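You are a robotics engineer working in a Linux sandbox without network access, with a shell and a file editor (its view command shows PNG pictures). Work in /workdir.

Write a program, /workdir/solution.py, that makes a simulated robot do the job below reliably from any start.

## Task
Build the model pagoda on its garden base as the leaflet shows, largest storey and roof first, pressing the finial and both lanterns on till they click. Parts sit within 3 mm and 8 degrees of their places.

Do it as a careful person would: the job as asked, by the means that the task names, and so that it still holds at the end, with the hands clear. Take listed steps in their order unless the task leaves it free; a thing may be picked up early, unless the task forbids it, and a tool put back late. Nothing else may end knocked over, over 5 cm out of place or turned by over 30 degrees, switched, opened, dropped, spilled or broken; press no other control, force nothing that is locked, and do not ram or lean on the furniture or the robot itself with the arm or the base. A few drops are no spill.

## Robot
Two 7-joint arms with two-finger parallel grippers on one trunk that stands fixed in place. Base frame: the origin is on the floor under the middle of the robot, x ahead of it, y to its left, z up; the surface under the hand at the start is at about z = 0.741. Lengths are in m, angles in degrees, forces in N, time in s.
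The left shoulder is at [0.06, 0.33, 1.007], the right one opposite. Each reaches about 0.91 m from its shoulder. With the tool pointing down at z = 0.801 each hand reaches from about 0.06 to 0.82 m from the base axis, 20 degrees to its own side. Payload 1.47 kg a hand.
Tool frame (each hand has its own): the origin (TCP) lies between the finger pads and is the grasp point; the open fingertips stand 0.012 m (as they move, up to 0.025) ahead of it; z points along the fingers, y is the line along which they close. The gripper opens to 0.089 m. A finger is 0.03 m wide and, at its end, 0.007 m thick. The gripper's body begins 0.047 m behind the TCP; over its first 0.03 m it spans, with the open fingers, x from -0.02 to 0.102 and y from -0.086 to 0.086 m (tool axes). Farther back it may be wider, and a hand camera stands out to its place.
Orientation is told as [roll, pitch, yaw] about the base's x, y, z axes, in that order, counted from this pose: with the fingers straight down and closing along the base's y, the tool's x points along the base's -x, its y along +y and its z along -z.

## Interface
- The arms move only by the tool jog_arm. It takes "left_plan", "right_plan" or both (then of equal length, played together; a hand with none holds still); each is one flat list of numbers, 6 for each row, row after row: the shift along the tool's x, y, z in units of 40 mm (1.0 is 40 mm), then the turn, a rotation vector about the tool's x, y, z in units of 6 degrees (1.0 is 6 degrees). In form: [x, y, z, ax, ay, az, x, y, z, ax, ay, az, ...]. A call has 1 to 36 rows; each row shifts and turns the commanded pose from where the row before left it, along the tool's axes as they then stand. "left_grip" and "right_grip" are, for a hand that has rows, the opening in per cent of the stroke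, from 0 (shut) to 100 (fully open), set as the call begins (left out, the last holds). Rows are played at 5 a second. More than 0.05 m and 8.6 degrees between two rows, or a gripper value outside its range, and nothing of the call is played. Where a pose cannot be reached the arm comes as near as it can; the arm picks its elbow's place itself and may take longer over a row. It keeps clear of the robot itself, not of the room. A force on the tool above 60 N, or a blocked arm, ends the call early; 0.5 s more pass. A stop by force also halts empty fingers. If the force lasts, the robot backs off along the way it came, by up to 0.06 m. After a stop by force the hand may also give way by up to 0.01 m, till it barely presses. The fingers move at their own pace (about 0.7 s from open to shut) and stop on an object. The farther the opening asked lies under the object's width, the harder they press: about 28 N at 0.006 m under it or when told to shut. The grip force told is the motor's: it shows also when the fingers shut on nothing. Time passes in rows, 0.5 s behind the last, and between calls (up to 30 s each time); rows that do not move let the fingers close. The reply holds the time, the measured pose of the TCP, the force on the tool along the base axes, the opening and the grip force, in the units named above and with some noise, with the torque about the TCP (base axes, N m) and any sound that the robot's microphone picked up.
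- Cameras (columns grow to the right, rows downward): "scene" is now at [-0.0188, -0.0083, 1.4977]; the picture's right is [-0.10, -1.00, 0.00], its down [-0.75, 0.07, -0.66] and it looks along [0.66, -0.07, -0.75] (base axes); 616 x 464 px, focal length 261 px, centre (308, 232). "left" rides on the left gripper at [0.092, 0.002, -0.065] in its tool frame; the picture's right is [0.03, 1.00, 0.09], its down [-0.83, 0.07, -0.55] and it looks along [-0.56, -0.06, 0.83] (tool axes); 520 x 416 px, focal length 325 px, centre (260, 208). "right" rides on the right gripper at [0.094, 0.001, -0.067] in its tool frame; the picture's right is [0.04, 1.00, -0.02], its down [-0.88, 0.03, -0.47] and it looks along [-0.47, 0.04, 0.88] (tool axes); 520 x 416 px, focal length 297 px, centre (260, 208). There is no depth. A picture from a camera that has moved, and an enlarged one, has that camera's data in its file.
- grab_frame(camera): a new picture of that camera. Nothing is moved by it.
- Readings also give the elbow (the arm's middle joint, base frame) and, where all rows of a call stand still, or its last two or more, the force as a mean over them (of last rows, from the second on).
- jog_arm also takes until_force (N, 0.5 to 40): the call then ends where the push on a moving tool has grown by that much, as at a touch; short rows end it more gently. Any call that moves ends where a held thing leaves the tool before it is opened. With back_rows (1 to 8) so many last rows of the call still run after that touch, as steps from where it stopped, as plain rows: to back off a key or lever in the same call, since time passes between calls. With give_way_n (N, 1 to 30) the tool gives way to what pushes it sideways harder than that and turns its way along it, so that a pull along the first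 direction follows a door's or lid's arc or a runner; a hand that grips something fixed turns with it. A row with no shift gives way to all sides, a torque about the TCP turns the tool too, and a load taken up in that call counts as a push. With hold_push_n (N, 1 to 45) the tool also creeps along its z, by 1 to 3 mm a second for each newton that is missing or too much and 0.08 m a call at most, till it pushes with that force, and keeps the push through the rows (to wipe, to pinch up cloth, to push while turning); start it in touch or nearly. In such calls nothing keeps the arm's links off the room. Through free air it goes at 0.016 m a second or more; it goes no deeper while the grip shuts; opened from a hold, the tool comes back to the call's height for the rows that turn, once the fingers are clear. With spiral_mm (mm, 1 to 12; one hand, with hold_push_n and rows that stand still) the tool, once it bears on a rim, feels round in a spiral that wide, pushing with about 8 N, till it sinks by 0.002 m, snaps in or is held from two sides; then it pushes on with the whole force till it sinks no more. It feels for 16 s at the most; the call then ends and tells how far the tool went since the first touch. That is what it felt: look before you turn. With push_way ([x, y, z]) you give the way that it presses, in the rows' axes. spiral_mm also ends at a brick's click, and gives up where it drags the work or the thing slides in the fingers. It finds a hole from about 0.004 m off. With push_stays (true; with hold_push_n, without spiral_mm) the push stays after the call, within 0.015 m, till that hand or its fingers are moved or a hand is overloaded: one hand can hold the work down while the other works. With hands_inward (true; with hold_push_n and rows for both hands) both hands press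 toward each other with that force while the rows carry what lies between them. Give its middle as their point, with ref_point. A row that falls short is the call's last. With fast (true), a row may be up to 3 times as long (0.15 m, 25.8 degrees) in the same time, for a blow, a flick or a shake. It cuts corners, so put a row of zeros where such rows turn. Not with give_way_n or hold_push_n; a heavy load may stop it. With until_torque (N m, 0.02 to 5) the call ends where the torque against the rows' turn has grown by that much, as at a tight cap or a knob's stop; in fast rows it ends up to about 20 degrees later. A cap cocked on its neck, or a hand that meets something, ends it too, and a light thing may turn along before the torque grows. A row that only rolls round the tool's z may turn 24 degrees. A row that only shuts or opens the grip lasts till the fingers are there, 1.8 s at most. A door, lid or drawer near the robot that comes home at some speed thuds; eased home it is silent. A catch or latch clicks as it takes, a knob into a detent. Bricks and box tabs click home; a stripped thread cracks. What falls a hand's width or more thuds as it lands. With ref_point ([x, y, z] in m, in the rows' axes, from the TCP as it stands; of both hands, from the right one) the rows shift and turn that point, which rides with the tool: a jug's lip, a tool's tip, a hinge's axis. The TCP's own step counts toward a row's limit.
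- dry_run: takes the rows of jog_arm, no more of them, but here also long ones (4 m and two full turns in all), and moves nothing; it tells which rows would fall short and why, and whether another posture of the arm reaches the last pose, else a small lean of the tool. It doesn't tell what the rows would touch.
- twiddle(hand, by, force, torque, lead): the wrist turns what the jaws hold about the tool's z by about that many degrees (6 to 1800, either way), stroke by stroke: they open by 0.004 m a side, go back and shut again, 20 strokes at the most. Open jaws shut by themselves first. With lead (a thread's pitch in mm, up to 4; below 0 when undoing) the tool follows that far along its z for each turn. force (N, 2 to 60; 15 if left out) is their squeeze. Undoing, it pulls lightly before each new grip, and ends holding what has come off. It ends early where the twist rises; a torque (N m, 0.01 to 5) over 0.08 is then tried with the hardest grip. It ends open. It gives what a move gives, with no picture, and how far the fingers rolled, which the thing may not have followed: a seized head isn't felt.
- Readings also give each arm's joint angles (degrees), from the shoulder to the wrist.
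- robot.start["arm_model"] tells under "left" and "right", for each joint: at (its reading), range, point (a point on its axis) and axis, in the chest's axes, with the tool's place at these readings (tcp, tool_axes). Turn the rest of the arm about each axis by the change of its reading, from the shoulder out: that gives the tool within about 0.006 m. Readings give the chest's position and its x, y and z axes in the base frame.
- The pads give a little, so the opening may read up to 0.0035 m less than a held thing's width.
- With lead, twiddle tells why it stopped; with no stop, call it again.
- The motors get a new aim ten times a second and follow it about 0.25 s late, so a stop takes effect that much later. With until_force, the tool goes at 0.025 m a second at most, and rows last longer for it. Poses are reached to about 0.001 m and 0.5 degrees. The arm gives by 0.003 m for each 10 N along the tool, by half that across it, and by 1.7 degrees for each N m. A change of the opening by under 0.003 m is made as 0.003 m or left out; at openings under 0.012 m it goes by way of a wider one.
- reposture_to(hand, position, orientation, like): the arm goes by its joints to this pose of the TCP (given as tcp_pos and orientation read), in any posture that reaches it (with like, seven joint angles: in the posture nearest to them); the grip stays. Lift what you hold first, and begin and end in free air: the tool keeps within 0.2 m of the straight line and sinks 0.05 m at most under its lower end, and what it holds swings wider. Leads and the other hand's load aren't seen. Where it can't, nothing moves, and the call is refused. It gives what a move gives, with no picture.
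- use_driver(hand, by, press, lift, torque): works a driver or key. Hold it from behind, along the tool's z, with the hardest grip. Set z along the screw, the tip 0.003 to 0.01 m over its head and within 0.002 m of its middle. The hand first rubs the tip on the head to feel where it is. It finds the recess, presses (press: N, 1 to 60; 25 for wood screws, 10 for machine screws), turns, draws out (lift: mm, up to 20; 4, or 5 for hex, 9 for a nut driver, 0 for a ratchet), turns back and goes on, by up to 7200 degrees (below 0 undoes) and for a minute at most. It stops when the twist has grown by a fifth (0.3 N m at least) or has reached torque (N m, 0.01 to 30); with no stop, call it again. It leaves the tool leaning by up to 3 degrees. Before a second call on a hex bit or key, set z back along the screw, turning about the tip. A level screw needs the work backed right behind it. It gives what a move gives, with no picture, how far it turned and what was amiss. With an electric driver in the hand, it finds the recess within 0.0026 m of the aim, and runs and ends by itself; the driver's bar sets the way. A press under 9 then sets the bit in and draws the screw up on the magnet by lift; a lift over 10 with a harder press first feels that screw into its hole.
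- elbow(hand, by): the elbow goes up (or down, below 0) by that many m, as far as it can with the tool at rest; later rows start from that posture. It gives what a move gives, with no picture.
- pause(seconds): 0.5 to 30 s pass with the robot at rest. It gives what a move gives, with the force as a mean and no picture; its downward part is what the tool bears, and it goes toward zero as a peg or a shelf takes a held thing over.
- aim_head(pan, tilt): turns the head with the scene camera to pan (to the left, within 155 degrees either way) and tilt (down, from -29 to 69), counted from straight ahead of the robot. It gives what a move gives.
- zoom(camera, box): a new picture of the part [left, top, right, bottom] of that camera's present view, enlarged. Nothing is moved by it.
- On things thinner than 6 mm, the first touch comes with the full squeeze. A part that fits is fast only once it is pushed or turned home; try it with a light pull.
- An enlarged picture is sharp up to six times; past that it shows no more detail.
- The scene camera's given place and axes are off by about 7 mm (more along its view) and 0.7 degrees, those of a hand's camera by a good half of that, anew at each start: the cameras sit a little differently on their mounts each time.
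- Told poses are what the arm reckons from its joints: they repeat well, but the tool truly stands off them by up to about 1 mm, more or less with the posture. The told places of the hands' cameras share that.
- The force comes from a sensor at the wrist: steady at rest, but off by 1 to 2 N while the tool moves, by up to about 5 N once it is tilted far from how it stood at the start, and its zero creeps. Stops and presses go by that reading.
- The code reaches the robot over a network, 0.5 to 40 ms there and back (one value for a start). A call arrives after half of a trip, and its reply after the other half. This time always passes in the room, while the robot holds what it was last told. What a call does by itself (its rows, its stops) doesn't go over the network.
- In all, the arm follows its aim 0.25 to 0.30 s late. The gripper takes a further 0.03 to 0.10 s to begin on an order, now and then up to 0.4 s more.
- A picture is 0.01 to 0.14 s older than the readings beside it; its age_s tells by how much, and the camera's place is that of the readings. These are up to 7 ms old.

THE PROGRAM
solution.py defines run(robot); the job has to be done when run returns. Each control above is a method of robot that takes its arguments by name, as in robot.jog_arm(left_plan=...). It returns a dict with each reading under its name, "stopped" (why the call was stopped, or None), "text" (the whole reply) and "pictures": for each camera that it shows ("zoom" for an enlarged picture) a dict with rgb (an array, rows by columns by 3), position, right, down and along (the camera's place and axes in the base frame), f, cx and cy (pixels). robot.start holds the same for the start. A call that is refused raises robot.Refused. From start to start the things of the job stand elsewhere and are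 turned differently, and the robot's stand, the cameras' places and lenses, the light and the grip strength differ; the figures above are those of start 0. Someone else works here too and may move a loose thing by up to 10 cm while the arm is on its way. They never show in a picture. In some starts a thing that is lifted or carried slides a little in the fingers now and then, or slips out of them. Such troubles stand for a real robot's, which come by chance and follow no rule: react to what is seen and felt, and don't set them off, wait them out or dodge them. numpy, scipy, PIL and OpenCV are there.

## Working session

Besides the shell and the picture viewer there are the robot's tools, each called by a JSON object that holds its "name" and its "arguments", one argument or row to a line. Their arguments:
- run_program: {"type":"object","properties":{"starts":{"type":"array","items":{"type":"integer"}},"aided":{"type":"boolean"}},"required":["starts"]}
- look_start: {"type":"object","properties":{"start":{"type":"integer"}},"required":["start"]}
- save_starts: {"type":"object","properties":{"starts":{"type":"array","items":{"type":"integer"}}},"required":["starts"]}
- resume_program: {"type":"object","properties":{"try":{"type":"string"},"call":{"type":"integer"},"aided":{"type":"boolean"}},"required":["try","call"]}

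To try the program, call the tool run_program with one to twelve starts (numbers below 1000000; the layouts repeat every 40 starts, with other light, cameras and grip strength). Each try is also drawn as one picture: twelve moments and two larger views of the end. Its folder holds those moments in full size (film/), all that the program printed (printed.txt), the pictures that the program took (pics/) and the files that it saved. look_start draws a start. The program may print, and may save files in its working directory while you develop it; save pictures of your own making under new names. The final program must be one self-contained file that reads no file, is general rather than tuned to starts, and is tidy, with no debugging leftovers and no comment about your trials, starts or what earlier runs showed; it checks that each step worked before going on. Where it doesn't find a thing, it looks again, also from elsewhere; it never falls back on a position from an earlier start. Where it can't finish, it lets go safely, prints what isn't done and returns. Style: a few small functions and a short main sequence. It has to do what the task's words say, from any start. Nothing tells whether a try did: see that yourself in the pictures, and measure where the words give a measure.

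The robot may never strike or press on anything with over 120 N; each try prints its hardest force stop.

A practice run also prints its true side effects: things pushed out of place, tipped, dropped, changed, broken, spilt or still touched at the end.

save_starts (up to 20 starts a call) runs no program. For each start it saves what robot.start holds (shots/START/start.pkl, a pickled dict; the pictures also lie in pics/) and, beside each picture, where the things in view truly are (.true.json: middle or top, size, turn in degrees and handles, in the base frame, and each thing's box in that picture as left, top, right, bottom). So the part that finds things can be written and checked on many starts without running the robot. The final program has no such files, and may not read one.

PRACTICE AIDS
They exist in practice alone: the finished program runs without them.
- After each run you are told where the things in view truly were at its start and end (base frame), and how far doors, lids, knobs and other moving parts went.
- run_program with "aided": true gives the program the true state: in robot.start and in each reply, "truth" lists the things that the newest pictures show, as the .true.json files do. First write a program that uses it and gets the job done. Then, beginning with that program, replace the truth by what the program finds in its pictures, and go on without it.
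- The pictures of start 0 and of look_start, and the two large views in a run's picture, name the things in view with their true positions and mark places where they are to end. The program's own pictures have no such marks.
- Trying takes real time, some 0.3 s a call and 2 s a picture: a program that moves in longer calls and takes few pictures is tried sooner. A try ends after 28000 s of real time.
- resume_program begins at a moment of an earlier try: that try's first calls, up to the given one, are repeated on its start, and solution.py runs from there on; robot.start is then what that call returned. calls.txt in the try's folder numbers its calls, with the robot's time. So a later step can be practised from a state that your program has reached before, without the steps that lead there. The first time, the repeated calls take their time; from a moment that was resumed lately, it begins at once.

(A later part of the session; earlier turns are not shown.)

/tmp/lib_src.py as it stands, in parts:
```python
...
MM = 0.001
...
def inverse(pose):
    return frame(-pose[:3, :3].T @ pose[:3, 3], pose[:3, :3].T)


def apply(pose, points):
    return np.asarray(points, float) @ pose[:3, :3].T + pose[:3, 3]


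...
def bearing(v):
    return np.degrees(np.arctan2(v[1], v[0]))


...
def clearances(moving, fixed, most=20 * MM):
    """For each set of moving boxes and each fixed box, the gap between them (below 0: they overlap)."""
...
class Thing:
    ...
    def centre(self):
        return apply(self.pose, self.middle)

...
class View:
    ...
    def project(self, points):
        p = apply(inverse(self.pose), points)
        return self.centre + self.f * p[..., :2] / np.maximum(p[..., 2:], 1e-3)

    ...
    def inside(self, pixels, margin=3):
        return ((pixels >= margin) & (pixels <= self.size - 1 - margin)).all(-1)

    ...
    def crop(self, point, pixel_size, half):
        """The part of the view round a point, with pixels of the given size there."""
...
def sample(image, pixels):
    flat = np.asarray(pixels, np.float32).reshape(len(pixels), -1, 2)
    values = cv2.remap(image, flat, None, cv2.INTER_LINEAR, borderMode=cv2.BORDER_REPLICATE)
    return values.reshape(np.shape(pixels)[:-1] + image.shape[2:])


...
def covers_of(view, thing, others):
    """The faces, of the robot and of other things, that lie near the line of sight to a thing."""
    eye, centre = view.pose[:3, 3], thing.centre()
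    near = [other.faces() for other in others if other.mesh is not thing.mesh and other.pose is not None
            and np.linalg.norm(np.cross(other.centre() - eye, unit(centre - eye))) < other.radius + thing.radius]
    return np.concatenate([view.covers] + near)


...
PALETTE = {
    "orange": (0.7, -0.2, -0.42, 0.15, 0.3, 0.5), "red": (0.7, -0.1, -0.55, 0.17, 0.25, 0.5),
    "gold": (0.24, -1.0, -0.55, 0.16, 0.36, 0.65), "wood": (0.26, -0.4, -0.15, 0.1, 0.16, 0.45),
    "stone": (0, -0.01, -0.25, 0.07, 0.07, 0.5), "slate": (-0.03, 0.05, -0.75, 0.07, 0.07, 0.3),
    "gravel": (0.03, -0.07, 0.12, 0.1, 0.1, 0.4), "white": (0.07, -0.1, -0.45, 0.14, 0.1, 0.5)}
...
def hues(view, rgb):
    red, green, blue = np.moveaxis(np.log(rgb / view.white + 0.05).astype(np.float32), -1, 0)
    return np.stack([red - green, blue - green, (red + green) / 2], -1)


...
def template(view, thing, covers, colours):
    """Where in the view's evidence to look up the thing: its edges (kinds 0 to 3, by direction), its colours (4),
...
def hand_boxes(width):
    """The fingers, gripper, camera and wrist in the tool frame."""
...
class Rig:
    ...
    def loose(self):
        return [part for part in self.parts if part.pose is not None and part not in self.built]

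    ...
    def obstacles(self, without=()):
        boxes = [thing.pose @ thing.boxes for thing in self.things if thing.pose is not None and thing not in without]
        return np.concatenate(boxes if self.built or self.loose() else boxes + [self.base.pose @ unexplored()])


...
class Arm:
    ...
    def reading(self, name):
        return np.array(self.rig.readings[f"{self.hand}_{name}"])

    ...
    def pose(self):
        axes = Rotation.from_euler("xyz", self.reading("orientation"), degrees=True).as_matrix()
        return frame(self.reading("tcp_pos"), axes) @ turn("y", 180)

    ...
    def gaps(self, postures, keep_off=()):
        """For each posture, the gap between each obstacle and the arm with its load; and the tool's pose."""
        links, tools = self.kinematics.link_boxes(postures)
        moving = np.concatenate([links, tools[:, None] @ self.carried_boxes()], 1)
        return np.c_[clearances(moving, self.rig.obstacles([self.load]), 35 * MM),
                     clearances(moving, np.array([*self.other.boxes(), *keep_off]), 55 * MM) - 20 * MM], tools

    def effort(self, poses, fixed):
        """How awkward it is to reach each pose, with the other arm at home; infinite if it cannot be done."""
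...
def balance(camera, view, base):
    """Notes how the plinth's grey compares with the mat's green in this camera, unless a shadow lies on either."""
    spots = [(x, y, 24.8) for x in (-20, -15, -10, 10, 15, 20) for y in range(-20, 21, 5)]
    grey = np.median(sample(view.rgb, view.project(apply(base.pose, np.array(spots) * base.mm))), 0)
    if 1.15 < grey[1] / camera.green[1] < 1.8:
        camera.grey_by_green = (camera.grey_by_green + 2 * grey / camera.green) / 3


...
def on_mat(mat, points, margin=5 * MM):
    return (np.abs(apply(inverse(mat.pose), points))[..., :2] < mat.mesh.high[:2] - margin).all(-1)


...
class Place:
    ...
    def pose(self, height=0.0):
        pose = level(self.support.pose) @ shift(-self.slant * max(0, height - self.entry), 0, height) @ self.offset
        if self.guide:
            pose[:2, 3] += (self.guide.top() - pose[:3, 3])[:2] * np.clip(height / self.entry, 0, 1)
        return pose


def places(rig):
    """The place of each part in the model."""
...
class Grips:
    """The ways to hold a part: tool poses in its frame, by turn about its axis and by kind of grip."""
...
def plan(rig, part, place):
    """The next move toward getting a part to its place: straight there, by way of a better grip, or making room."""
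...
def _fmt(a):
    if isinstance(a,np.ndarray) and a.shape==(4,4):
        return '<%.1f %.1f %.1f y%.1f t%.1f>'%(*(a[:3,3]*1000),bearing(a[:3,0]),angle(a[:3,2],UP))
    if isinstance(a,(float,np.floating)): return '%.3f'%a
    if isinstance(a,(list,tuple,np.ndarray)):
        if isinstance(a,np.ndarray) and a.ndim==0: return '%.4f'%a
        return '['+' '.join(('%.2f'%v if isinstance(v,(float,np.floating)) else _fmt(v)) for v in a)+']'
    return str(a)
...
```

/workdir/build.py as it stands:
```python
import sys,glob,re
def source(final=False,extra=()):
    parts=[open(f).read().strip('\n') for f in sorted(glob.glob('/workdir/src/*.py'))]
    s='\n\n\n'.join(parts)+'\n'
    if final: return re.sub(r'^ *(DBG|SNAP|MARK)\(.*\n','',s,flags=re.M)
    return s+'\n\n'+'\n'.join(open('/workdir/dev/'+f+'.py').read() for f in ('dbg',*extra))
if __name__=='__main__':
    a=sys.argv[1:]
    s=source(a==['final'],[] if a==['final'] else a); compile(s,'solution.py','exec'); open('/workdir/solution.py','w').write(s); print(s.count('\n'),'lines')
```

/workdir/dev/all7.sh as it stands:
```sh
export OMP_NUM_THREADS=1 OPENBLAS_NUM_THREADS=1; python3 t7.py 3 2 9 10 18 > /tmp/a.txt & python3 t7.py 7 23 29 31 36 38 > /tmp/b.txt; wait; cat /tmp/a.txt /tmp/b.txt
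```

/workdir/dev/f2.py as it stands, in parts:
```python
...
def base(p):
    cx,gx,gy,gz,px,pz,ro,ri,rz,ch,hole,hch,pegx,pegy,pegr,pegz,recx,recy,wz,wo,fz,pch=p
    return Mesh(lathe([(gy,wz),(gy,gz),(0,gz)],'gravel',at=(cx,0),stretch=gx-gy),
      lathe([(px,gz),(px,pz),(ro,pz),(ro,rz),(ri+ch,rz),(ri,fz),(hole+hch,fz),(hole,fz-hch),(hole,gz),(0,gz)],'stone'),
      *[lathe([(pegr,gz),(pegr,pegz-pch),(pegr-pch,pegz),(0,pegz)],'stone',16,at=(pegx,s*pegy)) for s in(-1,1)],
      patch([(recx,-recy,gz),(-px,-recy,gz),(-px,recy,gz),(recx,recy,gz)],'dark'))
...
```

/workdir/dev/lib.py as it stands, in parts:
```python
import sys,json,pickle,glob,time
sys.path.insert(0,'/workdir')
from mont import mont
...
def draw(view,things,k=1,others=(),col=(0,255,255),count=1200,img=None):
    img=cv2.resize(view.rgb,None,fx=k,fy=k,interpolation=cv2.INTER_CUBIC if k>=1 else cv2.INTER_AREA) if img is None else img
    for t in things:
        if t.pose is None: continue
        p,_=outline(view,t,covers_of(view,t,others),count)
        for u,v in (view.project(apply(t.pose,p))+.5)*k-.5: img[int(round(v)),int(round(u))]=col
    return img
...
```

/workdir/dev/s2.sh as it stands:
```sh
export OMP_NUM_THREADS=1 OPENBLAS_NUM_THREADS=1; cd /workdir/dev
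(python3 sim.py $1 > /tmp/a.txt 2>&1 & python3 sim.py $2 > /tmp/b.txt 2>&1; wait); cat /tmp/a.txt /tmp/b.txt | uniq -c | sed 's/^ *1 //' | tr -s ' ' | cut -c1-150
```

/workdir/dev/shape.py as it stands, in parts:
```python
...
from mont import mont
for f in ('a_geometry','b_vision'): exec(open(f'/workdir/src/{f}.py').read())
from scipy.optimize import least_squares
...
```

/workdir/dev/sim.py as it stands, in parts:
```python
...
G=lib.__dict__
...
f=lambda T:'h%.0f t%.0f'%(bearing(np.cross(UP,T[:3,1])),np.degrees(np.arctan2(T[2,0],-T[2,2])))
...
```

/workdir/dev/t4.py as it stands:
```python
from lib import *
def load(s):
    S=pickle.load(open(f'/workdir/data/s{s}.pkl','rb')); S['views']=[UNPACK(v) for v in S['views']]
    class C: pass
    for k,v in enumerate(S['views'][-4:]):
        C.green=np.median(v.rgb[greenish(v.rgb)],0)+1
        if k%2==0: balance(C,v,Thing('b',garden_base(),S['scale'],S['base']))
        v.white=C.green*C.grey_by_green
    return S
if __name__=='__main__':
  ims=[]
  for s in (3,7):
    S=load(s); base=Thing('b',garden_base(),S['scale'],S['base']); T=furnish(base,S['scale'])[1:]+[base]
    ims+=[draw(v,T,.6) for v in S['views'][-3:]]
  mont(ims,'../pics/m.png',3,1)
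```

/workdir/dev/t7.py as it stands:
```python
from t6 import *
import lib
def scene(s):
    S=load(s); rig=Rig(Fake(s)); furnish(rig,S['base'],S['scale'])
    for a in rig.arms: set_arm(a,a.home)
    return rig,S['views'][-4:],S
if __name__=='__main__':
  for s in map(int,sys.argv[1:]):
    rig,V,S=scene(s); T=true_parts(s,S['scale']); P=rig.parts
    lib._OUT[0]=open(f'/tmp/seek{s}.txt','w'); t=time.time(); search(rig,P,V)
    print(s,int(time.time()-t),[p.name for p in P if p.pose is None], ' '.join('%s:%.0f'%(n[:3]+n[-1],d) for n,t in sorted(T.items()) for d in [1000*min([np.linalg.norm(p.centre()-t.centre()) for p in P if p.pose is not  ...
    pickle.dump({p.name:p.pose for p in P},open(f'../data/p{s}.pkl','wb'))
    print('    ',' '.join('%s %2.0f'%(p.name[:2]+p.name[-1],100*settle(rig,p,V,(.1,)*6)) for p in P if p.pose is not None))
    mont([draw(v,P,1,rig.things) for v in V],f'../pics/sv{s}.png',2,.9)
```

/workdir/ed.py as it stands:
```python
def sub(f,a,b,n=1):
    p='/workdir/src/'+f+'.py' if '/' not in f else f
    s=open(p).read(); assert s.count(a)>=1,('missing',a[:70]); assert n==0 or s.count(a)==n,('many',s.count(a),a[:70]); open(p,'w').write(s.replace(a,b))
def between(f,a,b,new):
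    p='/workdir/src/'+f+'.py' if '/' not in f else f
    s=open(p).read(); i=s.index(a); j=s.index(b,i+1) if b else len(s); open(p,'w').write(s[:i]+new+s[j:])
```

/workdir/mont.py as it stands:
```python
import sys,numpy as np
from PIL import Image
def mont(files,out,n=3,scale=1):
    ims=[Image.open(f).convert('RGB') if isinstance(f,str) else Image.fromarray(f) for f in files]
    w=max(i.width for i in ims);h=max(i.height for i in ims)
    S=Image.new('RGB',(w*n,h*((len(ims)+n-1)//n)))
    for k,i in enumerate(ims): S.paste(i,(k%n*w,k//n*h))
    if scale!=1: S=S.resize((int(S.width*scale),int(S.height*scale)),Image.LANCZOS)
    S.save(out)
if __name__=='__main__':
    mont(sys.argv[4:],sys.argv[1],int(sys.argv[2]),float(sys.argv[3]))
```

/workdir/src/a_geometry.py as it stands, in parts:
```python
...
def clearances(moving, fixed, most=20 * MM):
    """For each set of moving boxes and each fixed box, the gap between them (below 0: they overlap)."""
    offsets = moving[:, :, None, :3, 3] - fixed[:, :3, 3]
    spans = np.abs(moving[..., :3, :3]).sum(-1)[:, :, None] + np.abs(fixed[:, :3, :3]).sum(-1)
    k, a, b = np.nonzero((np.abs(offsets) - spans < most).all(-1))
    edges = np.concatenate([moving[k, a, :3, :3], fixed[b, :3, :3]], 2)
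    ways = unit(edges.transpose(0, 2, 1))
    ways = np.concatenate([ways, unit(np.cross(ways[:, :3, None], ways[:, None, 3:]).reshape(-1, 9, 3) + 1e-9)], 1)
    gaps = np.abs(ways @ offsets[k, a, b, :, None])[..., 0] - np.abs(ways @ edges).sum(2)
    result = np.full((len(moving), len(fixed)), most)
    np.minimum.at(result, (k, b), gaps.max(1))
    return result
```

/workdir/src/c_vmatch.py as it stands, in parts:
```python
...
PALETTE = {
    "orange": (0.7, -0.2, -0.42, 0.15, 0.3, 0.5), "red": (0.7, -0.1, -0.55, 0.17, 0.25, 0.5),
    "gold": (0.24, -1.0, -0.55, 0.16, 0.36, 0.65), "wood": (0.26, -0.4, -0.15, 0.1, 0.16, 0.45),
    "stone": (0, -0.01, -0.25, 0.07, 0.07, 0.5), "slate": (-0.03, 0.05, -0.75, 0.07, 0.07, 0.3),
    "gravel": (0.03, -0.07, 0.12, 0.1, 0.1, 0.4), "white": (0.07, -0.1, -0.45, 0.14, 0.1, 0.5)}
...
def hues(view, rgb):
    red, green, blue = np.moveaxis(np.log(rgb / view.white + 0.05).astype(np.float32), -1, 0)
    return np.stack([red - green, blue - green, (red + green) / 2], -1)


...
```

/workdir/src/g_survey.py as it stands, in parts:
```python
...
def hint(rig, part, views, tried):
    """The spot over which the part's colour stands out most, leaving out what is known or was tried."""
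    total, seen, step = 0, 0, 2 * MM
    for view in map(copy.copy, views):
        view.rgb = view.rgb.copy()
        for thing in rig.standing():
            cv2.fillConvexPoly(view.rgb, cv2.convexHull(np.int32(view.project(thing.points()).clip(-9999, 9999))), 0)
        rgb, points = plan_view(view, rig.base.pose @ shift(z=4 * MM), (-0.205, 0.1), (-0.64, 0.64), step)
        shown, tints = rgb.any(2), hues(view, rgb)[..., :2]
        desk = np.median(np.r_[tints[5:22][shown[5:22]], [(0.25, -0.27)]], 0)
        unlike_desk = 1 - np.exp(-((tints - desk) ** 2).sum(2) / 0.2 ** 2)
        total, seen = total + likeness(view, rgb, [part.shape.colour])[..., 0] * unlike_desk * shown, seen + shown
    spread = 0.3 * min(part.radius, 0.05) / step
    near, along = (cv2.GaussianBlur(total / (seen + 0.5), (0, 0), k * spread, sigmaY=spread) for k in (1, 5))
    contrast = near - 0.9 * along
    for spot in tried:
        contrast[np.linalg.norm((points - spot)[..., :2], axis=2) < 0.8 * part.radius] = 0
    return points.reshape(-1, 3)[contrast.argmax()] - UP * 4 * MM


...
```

```bash
cd /workdir/dev && cat > u5.py <<'E'
from lib import *
import lib,collections
from t7 import scene
D=collections.defaultdict(lambda:collections.defaultdict(list))
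def add(key,v,p,things):
    cs=sorted(set(p.mesh.colours)-{'any'}); sp=template(v,p,covers_of(v,p,things),cs); sp=sp[sp[:,3]==4]
    if len(sp):
        h=hues(v,sample(cv2.blur(v.rgb,(3,3)),sp[:,:2]))
        for i,c in enumerate(cs): D[c][key]+=list(h[sp[:,2]==8+i])
for s in (2,3,7,9,10,18,23,29,31,36,38):
    rig,V,S=scene(s); Q=pickle.load(open(f'../data/p{s}.pkl','rb'))
    for p in rig.parts: p.pose=Q[p.name]
    for k,v in enumerate(V):
        for p in rig.loose():
            if v.inside(v.project(p.centre())): add((s,k//2),v,p,rig.things)
for c in ('gold','stone','orange','slate','wood'):
    print(c,PALETTE[c])
    for k,a in D[c].items():
        if len(a)>100: a=np.array(a); print('  ',k,len(a),*np.round(np.percentile(a,[15,50,85],axis=0).T,2))
E
python3 - <<'E'
import sys; sys.path.insert(0,'/workdir')
from ed import *
sub('/workdir/dev/t4.py',"        if k%2==0: balance(","        if k%2==0: C.grey_by_green=np.array([2.2,1.42,1.6])\n        for _ in range(2*(k%2==0)): balance(")
E
python3 u5.py
```

```text
gold (0.24, -1.0, -0.55, 0.16, 0.36, 0.65)
   (2, 1) 285 [0.1  0.25 0.31] [-1.08 -0.86 -0.58] [-0.89 -0.51 -0.3 ]
   (3, 0) 102 [-0.33  0.19  0.28] [-1.59 -1.28 -0.79] [-1.08 -0.45 -0.14]
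   (3, 1) 252 [0.02 0.26 0.32] [-1.56 -1.27 -0.66] [-0.89 -0.35 -0.13]
   (7, 1) 318 [0.21 0.28 0.33] [-1.11 -0.85 -0.68] [-0.91 -0.5  -0.31]
   (9, 1) 309 [0.18 0.28 0.33] [-1.24 -0.86 -0.59] [-1.05 -0.49 -0.27]
   (10, 0) 139 [0.04 0.32 0.41] [-1.63 -1.35 -0.77] [-1.07 -0.5  -0.3 ]
   (10, 1) 370 [-0.01  0.33  0.42] [-1.78 -1.4  -0.74] [-0.83 -0.32 -0.04]
   (18, 1) 385 [0.01 0.25 0.34] [-1.31 -0.79 -0.48] [-1.01 -0.49 -0.25]
   (23, 1) 313 [-0.    0.16  0.24] [-1.11 -0.9  -0.56] [-0.85 -0.46 -0.28]
   (29, 1) 328 [0.11 0.24 0.33] [-1.1  -0.8  -0.52] [-0.79 -0.41 -0.09]
   (31, 1) 309 [0.11 0.27 0.36] [-1.24 -0.91 -0.67] [-0.85 -0.54 -0.34]
   (36, 1) 277 [0.12 0.29 0.36] [-0.96 -0.69 -0.57] [-0.98 -0.54 -0.38]
   (38, 0) 118 [0.05 0.26 0.32] [-1.12 -0.67 -0.38] [-0.95 -0.33  0.19]
   (38, 1) 263 [0.01 0.27 0.33] [-1.19 -0.83 -0.39] [-0.92 -0.49 -0.03]
stone (0, -0.01, -0.25, 0.07, 0.07, 0.5)
   (2, 1) 253 [-0.02  0.01  0.04] [-0.07 -0.03  0.01] [-0.87 -0.41 -0.1 ]
   (3, 1) 321 [-0.02  0.02  0.05] [-0.08  0.    0.02] [-0.67 -0.18  0.03]
   (7, 1) 316 [-0.01  0.01  0.04] [-0.04 -0.01  0.  ] [-0.66 -0.25 -0.09]
   (9, 1) 304 [-0.02  0.    0.04] [-0.06 -0.01  0.01] [-0.56 -0.25 -0.03]
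   (10, 1) 371 [-0.01  0.03  0.05] [-0.02 -0.01  0.01] [-0.47  0.    0.19]
   (18, 1) 335 [-0.02  0.01  0.04] [-0.04  0.    0.02] [-0.75 -0.28 -0.1 ]
   (23, 1) 295 [-0.11 -0.08 -0.04] [-0.09 -0.03 -0.01] [-0.47 -0.12  0.11]
   (29, 1) 334 [-0.04 -0.01  0.01] [-0.04 -0.    0.01] [-0.55 -0.18  0.02]
   (31, 1) 354 [-0.03  0.    0.02] [-0.02 -0.    0.01] [-0.53 -0.2  -0.02]
   (36, 1) 301 [-0.03  0.    0.05] [-0.04  0.    0.02] [-0.79 -0.44 -0.21]
   (38, 1) 319 [-0.02  0.01  0.03] [-0.02 -0.    0.01] [-0.56 -0.14  0.02]
orange (0.7, -0.2, -0.42, 0.15, 0.3, 0.5)
   (2, 1) 618 [0.52 0.62 0.67] [-0.12 -0.05 -0.03] [-0.79 -0.28 -0.18]
   (3, 1) 504 [0.52 0.69 0.75] [-0.48 -0.37 -0.28] [-0.65 -0.18 -0.04]
   (7, 1) 462 [0.6  0.72 0.79] [-0.65 -0.53 -0.42] [-0.68 -0.32 -0.18]
   (9, 1) 433 [0.52 0.71 0.78] [-0.06 -0.01  0.02] [-0.81 -0.45 -0.28]
   (10, 1) 482 [0.59 0.74 0.8 ] [-0.8  -0.61 -0.49] [-0.42  0.01  0.13]
   (18, 1) 420 [0.53 0.67 0.76] [-0.08 -0.    0.03] [-0.8  -0.44 -0.3 ]
   (23, 1) 544 [0.38 0.55 0.63] [-0.08 -0.02  0.02] [-0.62 -0.29 -0.13]
   (29, 1) 538 [0.63 0.76 0.83] [-0.08 -0.01  0.01] [-0.85 -0.4  -0.27]
   (31, 1) 548 [0.52 0.69 0.75] [-0.49 -0.39 -0.32] [-0.74 -0.27 -0.05]
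   (36, 1) 454 [0.5  0.67 0.73] [-0.05  0.02  0.05] [-0.83 -0.47 -0.33]
   (38, 0) 102 [0.37 0.85 0.93] [-0.07  0.01  0.04] [-0.72 -0.28 -0.18]
   (38, 1) 505 [0.64 0.83 0.92] [-0.04  0.05  0.08] [-0.77 -0.37 -0.21]
slate (-0.03, 0.05, -0.75, 0.07, 0.07, 0.3)
   (2, 0) 662 [-0.06 -0.04 -0.01] [0.   0.04 0.06] [-1.02 -0.81 -0.66]
   (3, 0) 619 [-0.04 -0.02  0.01] [0.05 0.07 0.1 ] [-0.96 -0.75 -0.58]
   (7, 0) 703 [-0.03 -0.01  0.02] [0.02 0.07 0.09] [-0.89 -0.66 -0.51]
   (9, 0) 695 [-0.06 -0.03  0.01] [0.04 0.07 0.08] [-0.93 -0.71 -0.5 ]
   (10, 0) 652 [-0.07 -0.05 -0.01] [0.04 0.08 0.12] [-0.94 -0.76 -0.62]
   (18, 0) 669 [-0.05 -0.04 -0.01] [0.04 0.07 0.1 ] [-0.89 -0.67 -0.53]
   (23, 0) 613 [-0.04 -0.02  0.01] [-0.01  0.02  0.04] [-0.93 -0.75 -0.61]
   (29, 0) 715 [-0.04 -0.02  0.  ] [0.03 0.05 0.07] [-0.86 -0.68 -0.52]
   (31, 0) 643 [-0.04 -0.03  0.02] [0.03 0.06 0.08] [-0.95 -0.74 -0.59]
   (36, 0) 663 [-0.05 -0.03  0.  ] [0.02 0.07 0.1 ] [-1.12 -0.92 -0.76]
   (38, 0) 624 [-0.05 -0.03 -0.  ] [0.02 0.05 0.07] [-0.89 -0.71 -0.55]
wood (0.26, -0.4, -0.15, 0.1, 0.16, 0.45)
   (2, 1) 143 [0.21 0.24 0.32] [-0.31 -0.26 -0.22] [-0.48 -0.09  0.16]
   (3, 1) 128 [0.24 0.27 0.35] [-0.54 -0.45 -0.39] [-0.33  0.01  0.27]
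   (7, 1) 132 [0.21 0.25 0.35] [-0.69 -0.57 -0.45] [-0.51 -0.14  0.1 ]
   (9, 1) 119 [0.24 0.28 0.38] [-0.53 -0.28 -0.23] [-0.51 -0.16  0.04]
   (10, 1) 122 [0.23 0.27 0.34] [-0.7  -0.61 -0.49] [-0.08  0.18  0.47]
   (18, 1) 104 [0.24 0.27 0.37] [-0.31 -0.26 -0.22] [-0.45 -0.16  0.06]
   (23, 1) 135 [0.13 0.18 0.3 ] [-0.29 -0.25 -0.21] [-0.52  0.    0.23]
   (29, 1) 121 [0.25 0.29 0.37] [-0.4  -0.31 -0.27] [-0.41 -0.12  0.08]
   (31, 1) 131 [0.23 0.26 0.36] [-0.55 -0.47 -0.4 ] [-0.35 -0.02  0.24]
   (36, 1) 106 [0.22 0.27 0.33] [-0.29 -0.23 -0.19] [-0.52 -0.22 -0.01]
   (38, 1) 130 [0.3  0.35 0.45] [-0.35 -0.3  -0.25] [-0.5  -0.12  0.13]
```

```bash
cd /workdir && python3 - <<'E'
from ed import *
sub('c_vmatch','np.stack([red - green, blue - green, (red + green) / 2], -1)','np.stack([red - green, np.maximum(blue - green, -1.1), (red + green) / 2], -1)')
sub('c_vmatch','"gold": (0.24, -1.0, -0.55, 0.16, 0.36, 0.65)','"gold": (0.26, -1.0, -0.5, 0.17, 0.36, 0.65)')
sub('c_vmatch','"stone": (0, -0.01, -0.25, 0.07, 0.07, 0.5)','"stone": (0, -0.01, -0.2, 0.08, 0.08, 0.55)')
sub('c_vmatch','"orange": (0.7, -0.2, -0.42, 0.15, 0.3, 0.5)','"orange": (0.7, -0.25, -0.38, 0.15, 0.36, 0.5)')
sub('g_survey','    contrast = near - 0.9 * along\n','    contrast = (near - 0.9 * along) * (1.2 + on_mat(rig.mat, points, -5 * MM))\n')
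E
cd dev; sh all7.sh
```

```text
3 23 [] 
     len 52 rin 51 str 53 st1 58 ro1 52 st2 57 ro2 59 st3 52 ro3 60 st4 51 ro4 53 st5 47 ro5 47 pir 34 spk 51 rie 50 fil 46
2 22 [] 
     len 54 rin 50 str 55 st1 49 ro1 60 st2 56 ro2 55 st3 64 ro3 60 st4 49 ro4 52 st5 58 ro5 51 pir 32 spk 52 rie 55 fil 49
9 27 [] 
     len 55 rin 51 str 54 st1 52 ro1 62 st2 59 ro2 55 st3 50 ro3 58 st4 46 ro4 60 st5 54 ro5 44 pir 40 spk 50 rie 50 fil 40
10 22 [] 
     len 55 rin 52 str 57 st1 58 ro1 57 st2 50 ro2 55 st3 51 ro3 50 st4 49 ro4 47 st5 49 ro5 51 pir 34 spk 56 rie 49 fil 52
18 23 [] sto2:7
     len 57 rin 49 str 55 st1 49 ro1 58 st2 42 ro2 56 st3 51 ro3 57 st4 49 ro4 58 st5 54 ro5 59 pir 40 spk 52 rie 53 fil 47
7 19 [] 
     len 58 rin 51 str 52 st1 51 ro1 60 st2 48 ro2 58 st3 47 ro3 55 st4 47 ro4 52 st5 48 ro5 53 pir 52 spk 55 rie 54 fil 44
23 45 [] sto2:4
     len 56 rin 49 str 50 st1 47 ro1 57 st2 40 ro2 55 st3 52 ro3 61 st4 42 ro4 52 st5 50 ro5 54 pir 31 spk 51 rie 54 fil 45
29 28 [] rine:7
     len 57 rin 53 str 54 st1 49 ro1 66 st2 63 ro2 58 st3 64 ro3 58 st4 48 ro4 55 st5 52 ro5 52 pir 38 spk 53 rie 27 fil 49
31 28 [] rign:3
     len 55 rin 37 str 55 st1 48 ro1 55 st2 50 ro2 54 st3 62 ro3 59 st4 55 ro4 47 st5 57 ro5 46 pir 31 spk 55 rie 55 fil 50
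36 31 [] pilr:10 roo5:6
     len 54 rin 49 str 61 st1 52 ro1 59 st2 50 ro2 55 st3 50 ro3 39 st4 52 ro4 51 st5 54 ro5 51 pir 31 spk 53 rie 46 fil 47
38 28 [] 
     len 57 rin 53 str 54 st1 53 ro1 56 st2 57 ro2 61 st3 46 ro3 52 st4 46 ro4 54 st5 54 ro5 48 pir 40 spk 56 rie 38 fil 46
```

```bash
cd /workdir/dev; C=4.5 sh s2.sh "2 3 7 9 10 38" "18 23 29 31 36"
```

```text
layout 2
 left lantern r c3.3 w18 h55 t14>h6 t14 (mat)
 8 TROUBLE the left arm finds no free way
 FAILED storey 5 the storey 5 could not be fitted
 finial r c6.3 w14 h-14 t43>h-174 t-50 
 repostures 303 time 96
layout 3
 stair l c4.2 w30 h-80 t-0>h6 t0 (mat)
 repostures 263 time 65
layout 7
 8 TROUBLE there is no room to grip the right lantern
 FAILED right lantern the right lantern could not be fitted
 finial r c4.7 w13 h-155 t-3>h-4 t90 
 repostures 259 time 99
layout 9
 8 TROUBLE there is no room to grip the stair
 FAILED stair the stair could not be fitted
 finial r c6.8 w24 h-100 t0>h-91 t0 (mat)
 repostures 277 time 113
layout 10
 right lantern r c3.9 w17 h-3 t14>h2 t14 (mat)
 repostures 251 time 72
layout 38
 finial r c5.2 w13 h-40 t-2>h4 t-2 (mat)
 repostures 238 time 69
layout 18
 8 TROUBLE there is no room to grip the right lantern
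 FAILED right lantern the right lantern could not be fitted
 8 TROUBLE the right arm finds no free way
 FAILED stair the stair could not be fitted
 repostures 320 time 108
layout 23
 stair r c6.3 w29 h51 t21>h6 t20 (mat)
 TROUBLE the right arm finds no free way
 stair r c6.3 w29 h51 t21>h6 t20 (mat)
 TROUBLE the right arm finds no free way
 stair r c6.3 w29 h51 t21>h6 t20 (mat)
 TROUBLE the right arm finds no free way
 stair r c6.3 w29 h51 t21>h6 t20 (mat)
 TROUBLE the right arm finds no free way
 stair r c6.3 w29 h51 t21>h6 t20 (mat)
 TROUBLE the right arm finds no free way
 stair r c6.3 w29 h51 t21>h6 t20 (mat)
 TROUBLE the right arm finds no free way
 stair r c6.3 w29 h51 t21>h6 t20 (mat)
 TROUBLE the right arm finds no free way
 stair r c6.3 w29 h51 t21>h6 t20 (mat)
 TROUBLE the right arm finds no free way
 FAILED stair the stair could not be fitted
 repostures 255 time 93
layout 29
 stair r c5.7 w29 h15 t20>h1 t20 (mat)
 finial r c6.7 w24 h90 t10>h-89 t-20 (mat)
 repostures 268 time 94
layout 31
 finial r c5.8 w14 h9 t53>h-83 t-40 
 repostures 251 time 79
layout 36
 left lantern r c2.9 w17 h-14 t4>h2 t4 (mat)
 right lantern r c4.4 w17 h-165 t-3>h2 t-4 (mat)
 repostures 270 time 91
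```

```bash
cd /workdir/dev; cat why.py; cat > why2.py <<'E'
from sim import *
import traceback
_r=Arm.route
def names(rig,arm):
    n=[f'{t.name}{k}' for t in rig.things if t.pose is not None and t is not arm.load for k in range(len(t.boxes))]
    return n+[f'other{k}' for k in range(30)]
def route(self,goal,posture):
    try: return _r(self,goal,posture)
    except Trouble:
        g,_=self.gaps([self.reading('joint angles'),posture]); N=names(self.rig,self)
        print('NOWAY',[f.name for f in traceback.extract_stack()][-5:-1],self.load and self.load.name,lib._fmt(self.pose),lib._fmt(goal),self.reading('joint angles').round(),posture.round())
        for r in g: print('   ',[(N[k],round(r[k]*1e3,1)) for k in np.argsort(r)[:6]])
        raise
Arm.route=route
s,name=sys.argv[1:3]
rig=load(s)
for part,place in places(rig).items():
    if part in rig.built: continue
    if part.name!=name: part.pose=place.pose(); rig.built.append(part); continue
    try: G['inspect'](rig,part); G['carry_out'](rig,plan(rig,part,place))
    except Trouble as e: print(e)
    break
E
V=1 python3 why2.py 2 "storey 5" | cut -c1-260| tail -8; V=1 python3 why2.py 23 stair | cut -c1-260 | tail -6;  V=1 python3 why2.py 18 stair | cut -c1-260 | tail -6
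```

```text
from lib import *
def why(rig,part,pose=None,n=6):
    pose=part.pose if pose is None else pose
    g=Grips(part); names=[t.name+str(k) for t in rig.things if t.pose is not None and t is not part for k,b in enumerate(t.boxes)]
    fixed=rig.obstacles([part]); print(part.name,'rel',_fmt(inverse(rig.base.pose)@pose),'axis bearing',round(bearing(pose[:3,2])))
    for t in range(len(g.turns)):
        for k in np.argsort(g.weakness)[:1]:
            T=pose@g.tools[t,k]; hand=T@hand_boxes(g.widths[k]+.005)
            G=np.array([clearances(hand[None,j:j+1],fixed)[0] for j in range(len(hand))]); j,o=np.unravel_index(G.argmin(),G.shape)
            print(' ',_fmt(T),j,names[o],round(G.min()*1e3,1),[(a.effort([T],fixed).round(1),a.kinematics.solve([T])[0][0].round()) for a in rig.arms])
from lib import _fmt
if __name__=='__main__':
    rig,V=snap(sys.argv[1]); why(rig,[p for p in rig.parts if p.name==sys.argv[2]][0])
   inspect storey 5 0.500 <678.6 -29.4 748.1 y70.6 t0.0>
     plan storey 5 1.066 [0.61 0.48] [0.84 1.55]
   move storey 5 left 1.066 tool <0.0 0.7 40.1 y-90.0 t170.0> to <686.3 100.9 934.3 y96.1 t0.0>
NOWAY ['carry_out', 'take', 'approach', 'travel'] None <360.0 400.0 1106.9 y-0.0 t180.0> <678.0 -29.2 830.7 y-19.4 t170.0> [-13. -32.   0. 123.   0.  89. -13.] [31. 50. -1. 68. -2. 52. 12.]
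    [('desk0', np.float64(35.0)), ('desk1', np.float64(35.0)), ('desk2', np.float64(35.0)), ('desk3', np.float64(35.0)), ('desk4', np.float64(35.0)), ('desk5', np.float64(35.0))]
    [('roof 20', np.float64(9.9)), ('roof 30', np.float64(11.0)), ('roof 40', np.float64(18.1)), ('roof 21', np.float64(21.0)), ('roof 31', np.float64(21.3)), ('storey 51', np.float64(24.0))]
   mishap the left arm finds no free way 41.503 <678.6 -29.4 748.1 y70.6 t0.0>
the left arm finds no free way
   move stair right 6.331 tool <-0.9 0.0 31.4 y0.0 t160.0> to <625.2 -309.8 757.2 y6.3 t0.0>
NOWAY ['carry_out', 'take', 'approach', 'travel'] None <634.4 -334.3 876.2 y69.0 t120.0> <795.7 -394.8 814.6 y51.0 t159.0> [  5.  25.  -1. 142.  10. -47. -62.] [-14.  59.   8.  56.  14.  56. -69.]
    [('desk0', np.float64(35.0)), ('desk1', np.float64(35.0)), ('desk2', np.float64(35.0)), ('desk3', np.float64(35.0)), ('desk4', np.float64(35.0)), ('desk5', np.float64(35.0))]
    [('pillar0', np.float64(10.2)), ('holder0', np.float64(12.0)), ('stair0', np.float64(22.2)), ('pillar1', np.float64(22.7)), ('desk2', np.float64(30.1)), ('mat0', np.float64(32.0))]
   mishap the right arm finds no free way 33.836 <796.0 -393.1 750.8 y51.2 t1.2>
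the right arm finds no free way
     gripped 29.784 29.784 0.0000 [0.00 0.00 0.00]
NOWAY ['co', 'carry_out', 'put', 'travel'] stair <685.9 -143.8 823.9 y-62.1 t180.0> <586.2 90.3 812.0 y4.4 t180.0> [17. 45. -0. 76. -0. 59. 79.] [39. 50. -0. 68.  0. 62. 34.]
    [('pillar0', np.float64(11.2)), ('pillar1', np.float64(25.5)), ('desk0', np.float64(35.0)), ('desk1', np.float64(35.0)), ('desk4', np.float64(35.0)), ('desk5', np.float64(35.0))]
    [('garden base2', np.float64(10.5)), ('left lantern0', np.float64(11.7)), ('right lantern0', np.float64(12.1)), ('garden base1', np.float64(12.3)), ('right lantern1', np.float64(18.1)), ('left lantern1', np.float64(18.1))]
   mishap the right arm finds no free way 29.784 <689.6 -150.9 793.5 y-62.1 t0.0>
the right arm finds no free way
```

```bash
cd /workdir/dev; cat > why3.py <<'E'
from t7 import *
from lib import _fmt
ims=[]
for a in sys.argv[1:]:
    s,name=a.split(':'); rig,V,S=scene(int(s)); Q=pickle.load(open(f'../data/p{s}.pkl','rb'))
    for p in rig.parts: p.pose=Q[p.name]
    part=[p for p in rig.parts if p.name==name][0]
    g=Grips(part); names=[t.name+str(k) for t in rig.things if t.pose is not None and t is not part for k,b in enumerate(t.boxes)]
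    fixed=rig.obstacles([part]); rel=inverse(rig.base.pose)@part.pose; print(a,'centre',(apply(rel,part.middle)*1e3).round(),_fmt(rel),'axis',round(bearing(rel[:3,2])),'mat edge',73.8*S['scale'])
    for w in set(g.widths):
        T=(part.pose@g.tools[:,g.widths==w]).reshape(-1,4,4); G=clearances(T[:,None]@np.concatenate([hand_boxes(w+.005),hand_boxes(w)[:2]]),fixed)
        for k in np.argsort(-G.min(1))[:2]: print('  w%.0f'%(w*1e3),_fmt(T[k]),[(names[o],float(round(G[k,o]*1e3,1))) for o in np.argsort(G[k])[:3]],[float(a.effort([T[k]],fixed).round(1)[0]) for a in rig.arms])
    for v in V[2:]: ims.append(draw(v.crop(part.centre(),.07/200,200),[part,rig.mat],1,rig.things))
mont(ims,'../pics/m.png',4,1)
E
python3 why3.py "7:right lantern" "18:right lantern" 9:stair 23:stair
```

```text
bash:  7220 Killed                     python3 why3.py "7:right lantern" "18:right lantern" 9:stair 23:stair
```

View /workdir/pics/m.png

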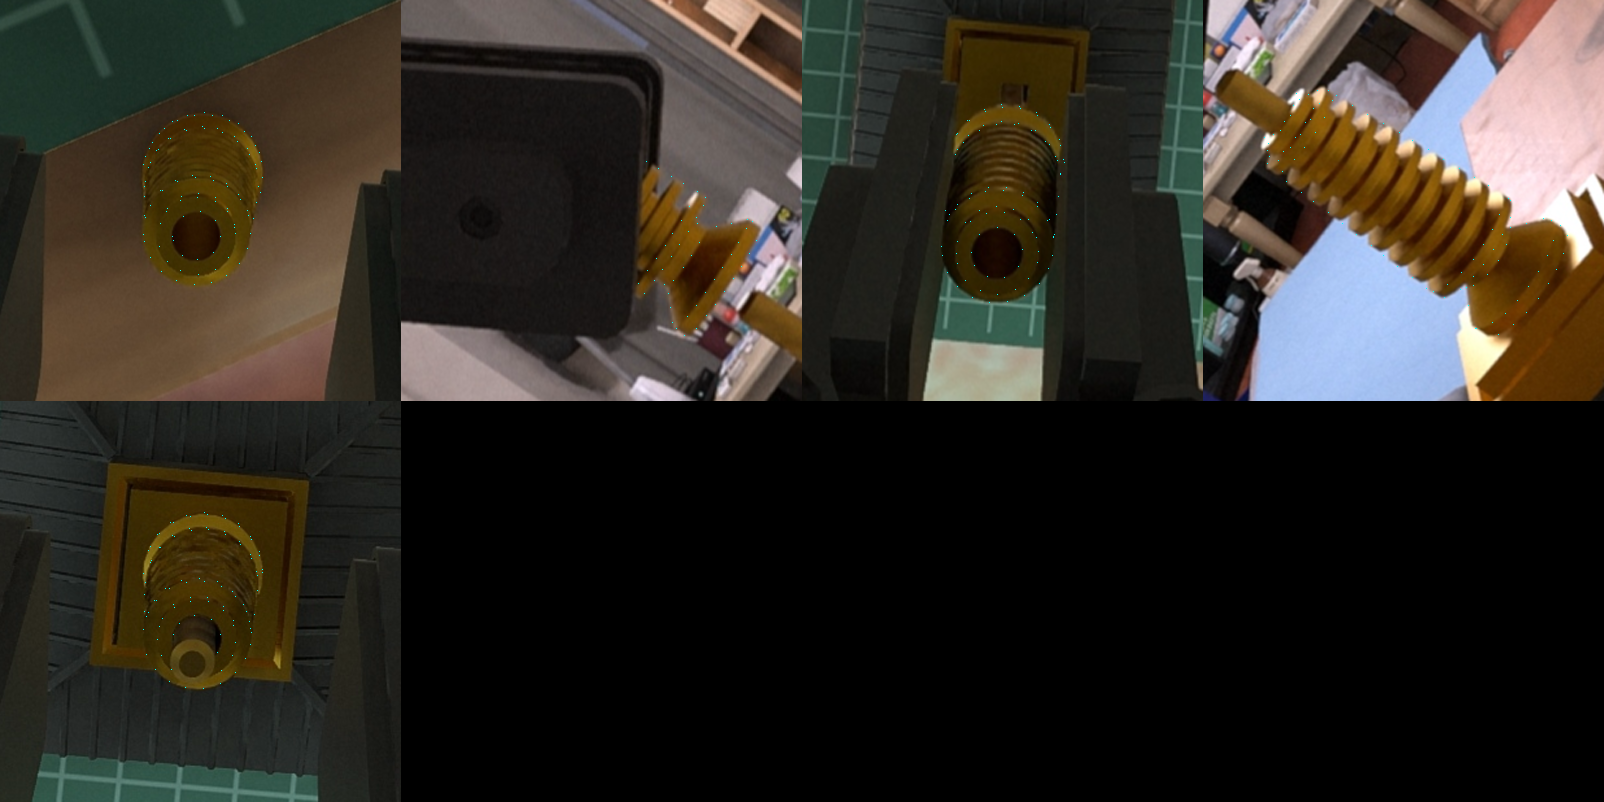

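```bash
cd /workdir; free -m | head -2; cat /sys/fs/cgroup/memory.max 2>/dev/null; python3 - <<'E'
from ed import *
sub('a_geometry','''    offsets = moving[:, :, None, :3, 3] - fixed[:, :3, 3]
''','''    if len(moving) > 200:
        return np.concatenate([clearances(half, fixed, most) for half in np.array_split(moving, 2)])
    offsets = moving[:, :, None, :3, 3] - fixed[:, :3, 3]
''')
E
cd dev; time python3 why3.py "7:right lantern" "18:right lantern" 9:stair 23:stair
```

```text
               total        used        free      shared  buff/cache   available
Mem:            3984         275        3795          13          75        3709
7:right lantern centre [  89. -325.    1.] <97.2 -341.2 -0.6 y128.4 t85.8> axis 117 mat edge 71.43765352930889
  w20 <699.5 -357.6 777.5 y-67.2 t144.2> [('mat0', -2.1), ('desk2', -0.4), ('desk0', 4.4)] [inf, 0.3]
  w20 <697.8 -353.5 776.5 y-66.9 t134.2> [('mat0', -2.4), ('desk2', 1.6), ('desk0', 4.1)] [inf, 0.4]
  w36 <689.9 -375.5 770.3 y21.5 t170.0> [('desk2', -23.2), ('pillar1', -11.1), ('pillar0', -8.5)] [inf, inf]
  w36 <689.9 -375.5 770.3 y21.5 t170.0> [('desk2', -23.2), ('pillar1', -11.1), ('pillar0', -8.5)] [inf, inf]
  w17 <696.2 -383.3 772.6 y-89.1 t135.6> [('desk0', -5.3), ('holder0', -3.6), ('mat0', -3.1)] [inf, 0.2]
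  w17 <696.8 -383.7 771.9 y-89.1 t135.6> [('desk0', -6.0), ('holder0', -4.2), ('mat0', -3.1)] [inf, 0.2]
18:right lantern centre [  95. -395.    2.] <91.9 -375.6 1.1 y-67.3 t86.2> axis -82 mat edge 76.32235077089265
  w21 <763.4 -310.3 766.9 y132.5 t126.9> [('mat0', -6.6), ('desk10', -6.2), ('desk0', -4.2)] [inf, inf]
  w21 <761.6 -306.9 768.4 y125.1 t134.2> [('holder0', -7.0), ('mat0', -6.0), ('pillar0', -4.4)] [inf, 0.6]
  w18 <761.9 -294.5 762.6 y141.7 t119.0> [('desk8', -9.8), ('holder0', -9.5), ('mat0', -8.9)] [inf, inf]
  w18 <762.0 -293.7 762.1 y141.7 t119.0> [('desk8', -9.8), ('holder0', -9.5), ('mat0', -9.3)] [inf, inf]
  w39 <770.6 -289.4 766.7 y-167.3 t176.1> [('pillar0', -6.1), ('pillar1', -5.9), ('desk2', -5.6)] [inf, inf]
  w39 <770.6 -289.4 765.7 y-167.3 t176.1> [('pillar0', -6.1), ('desk2', -6.0), ('pillar1', -5.9)] [inf, inf]
9:stair centre [  23. -437.    0.] <22.9 -435.9 -6.2 y-26.0 t7.1> axis -86 mat edge 73.50809903710453
  w29 <615.3 -521.7 781.7 y154.9 t155.7> [('holder0', -0.0), ('desk0', 0.9), ('finial0', 1.4)] [inf, inf]
  w29 <620.2 -524.4 782.5 y156.3 t145.9> [('finial0', -0.1), ('desk0', 1.4), ('holder0', 1.8)] [inf, inf]
  w21 <610.7 -527.9 776.8 y-117.7 t172.9> [('desk0', -0.6), ('pillar0', 1.1), ('finial0', 1.4)] [inf, inf]
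  w21 <608.9 -531.4 776.3 y-117.7 t172.9> [('desk0', -1.0), ('pillar0', 5.1), ('finial0', 5.4)] [inf, 0.2]
23:stair centre [  60. -442.    0.] <60.1 -441.6 -6.3 y44.9 t1.2> axis -101 mat edge 73.89142011382906
  w29 <791.9 -398.8 783.3 y50.8 t149.0> [('desk0', 3.8), ('holder0', 4.1), ('mat0', 6.6)] [inf, 0.2]
  w29 <792.6 -398.0 782.6 y51.0 t159.0> [('desk0', 3.7), ('holder0', 5.2), ('mat0', 5.4)] [inf, 0.2]
  w21 <802.2 -398.7 778.0 y141.2 t178.8> [('desk0', 2.4), ('pillar0', 3.5), ('mat0', 5.1)] [inf, inf]
  w21 <799.1 -396.2 778.0 y141.2 t178.8> [('mat0', 2.2), ('desk0', 2.5), ('pillar0', 6.7)] [inf, inf]
real	0m20.787s
user	0m19.607s
sys	0m1.240s
```

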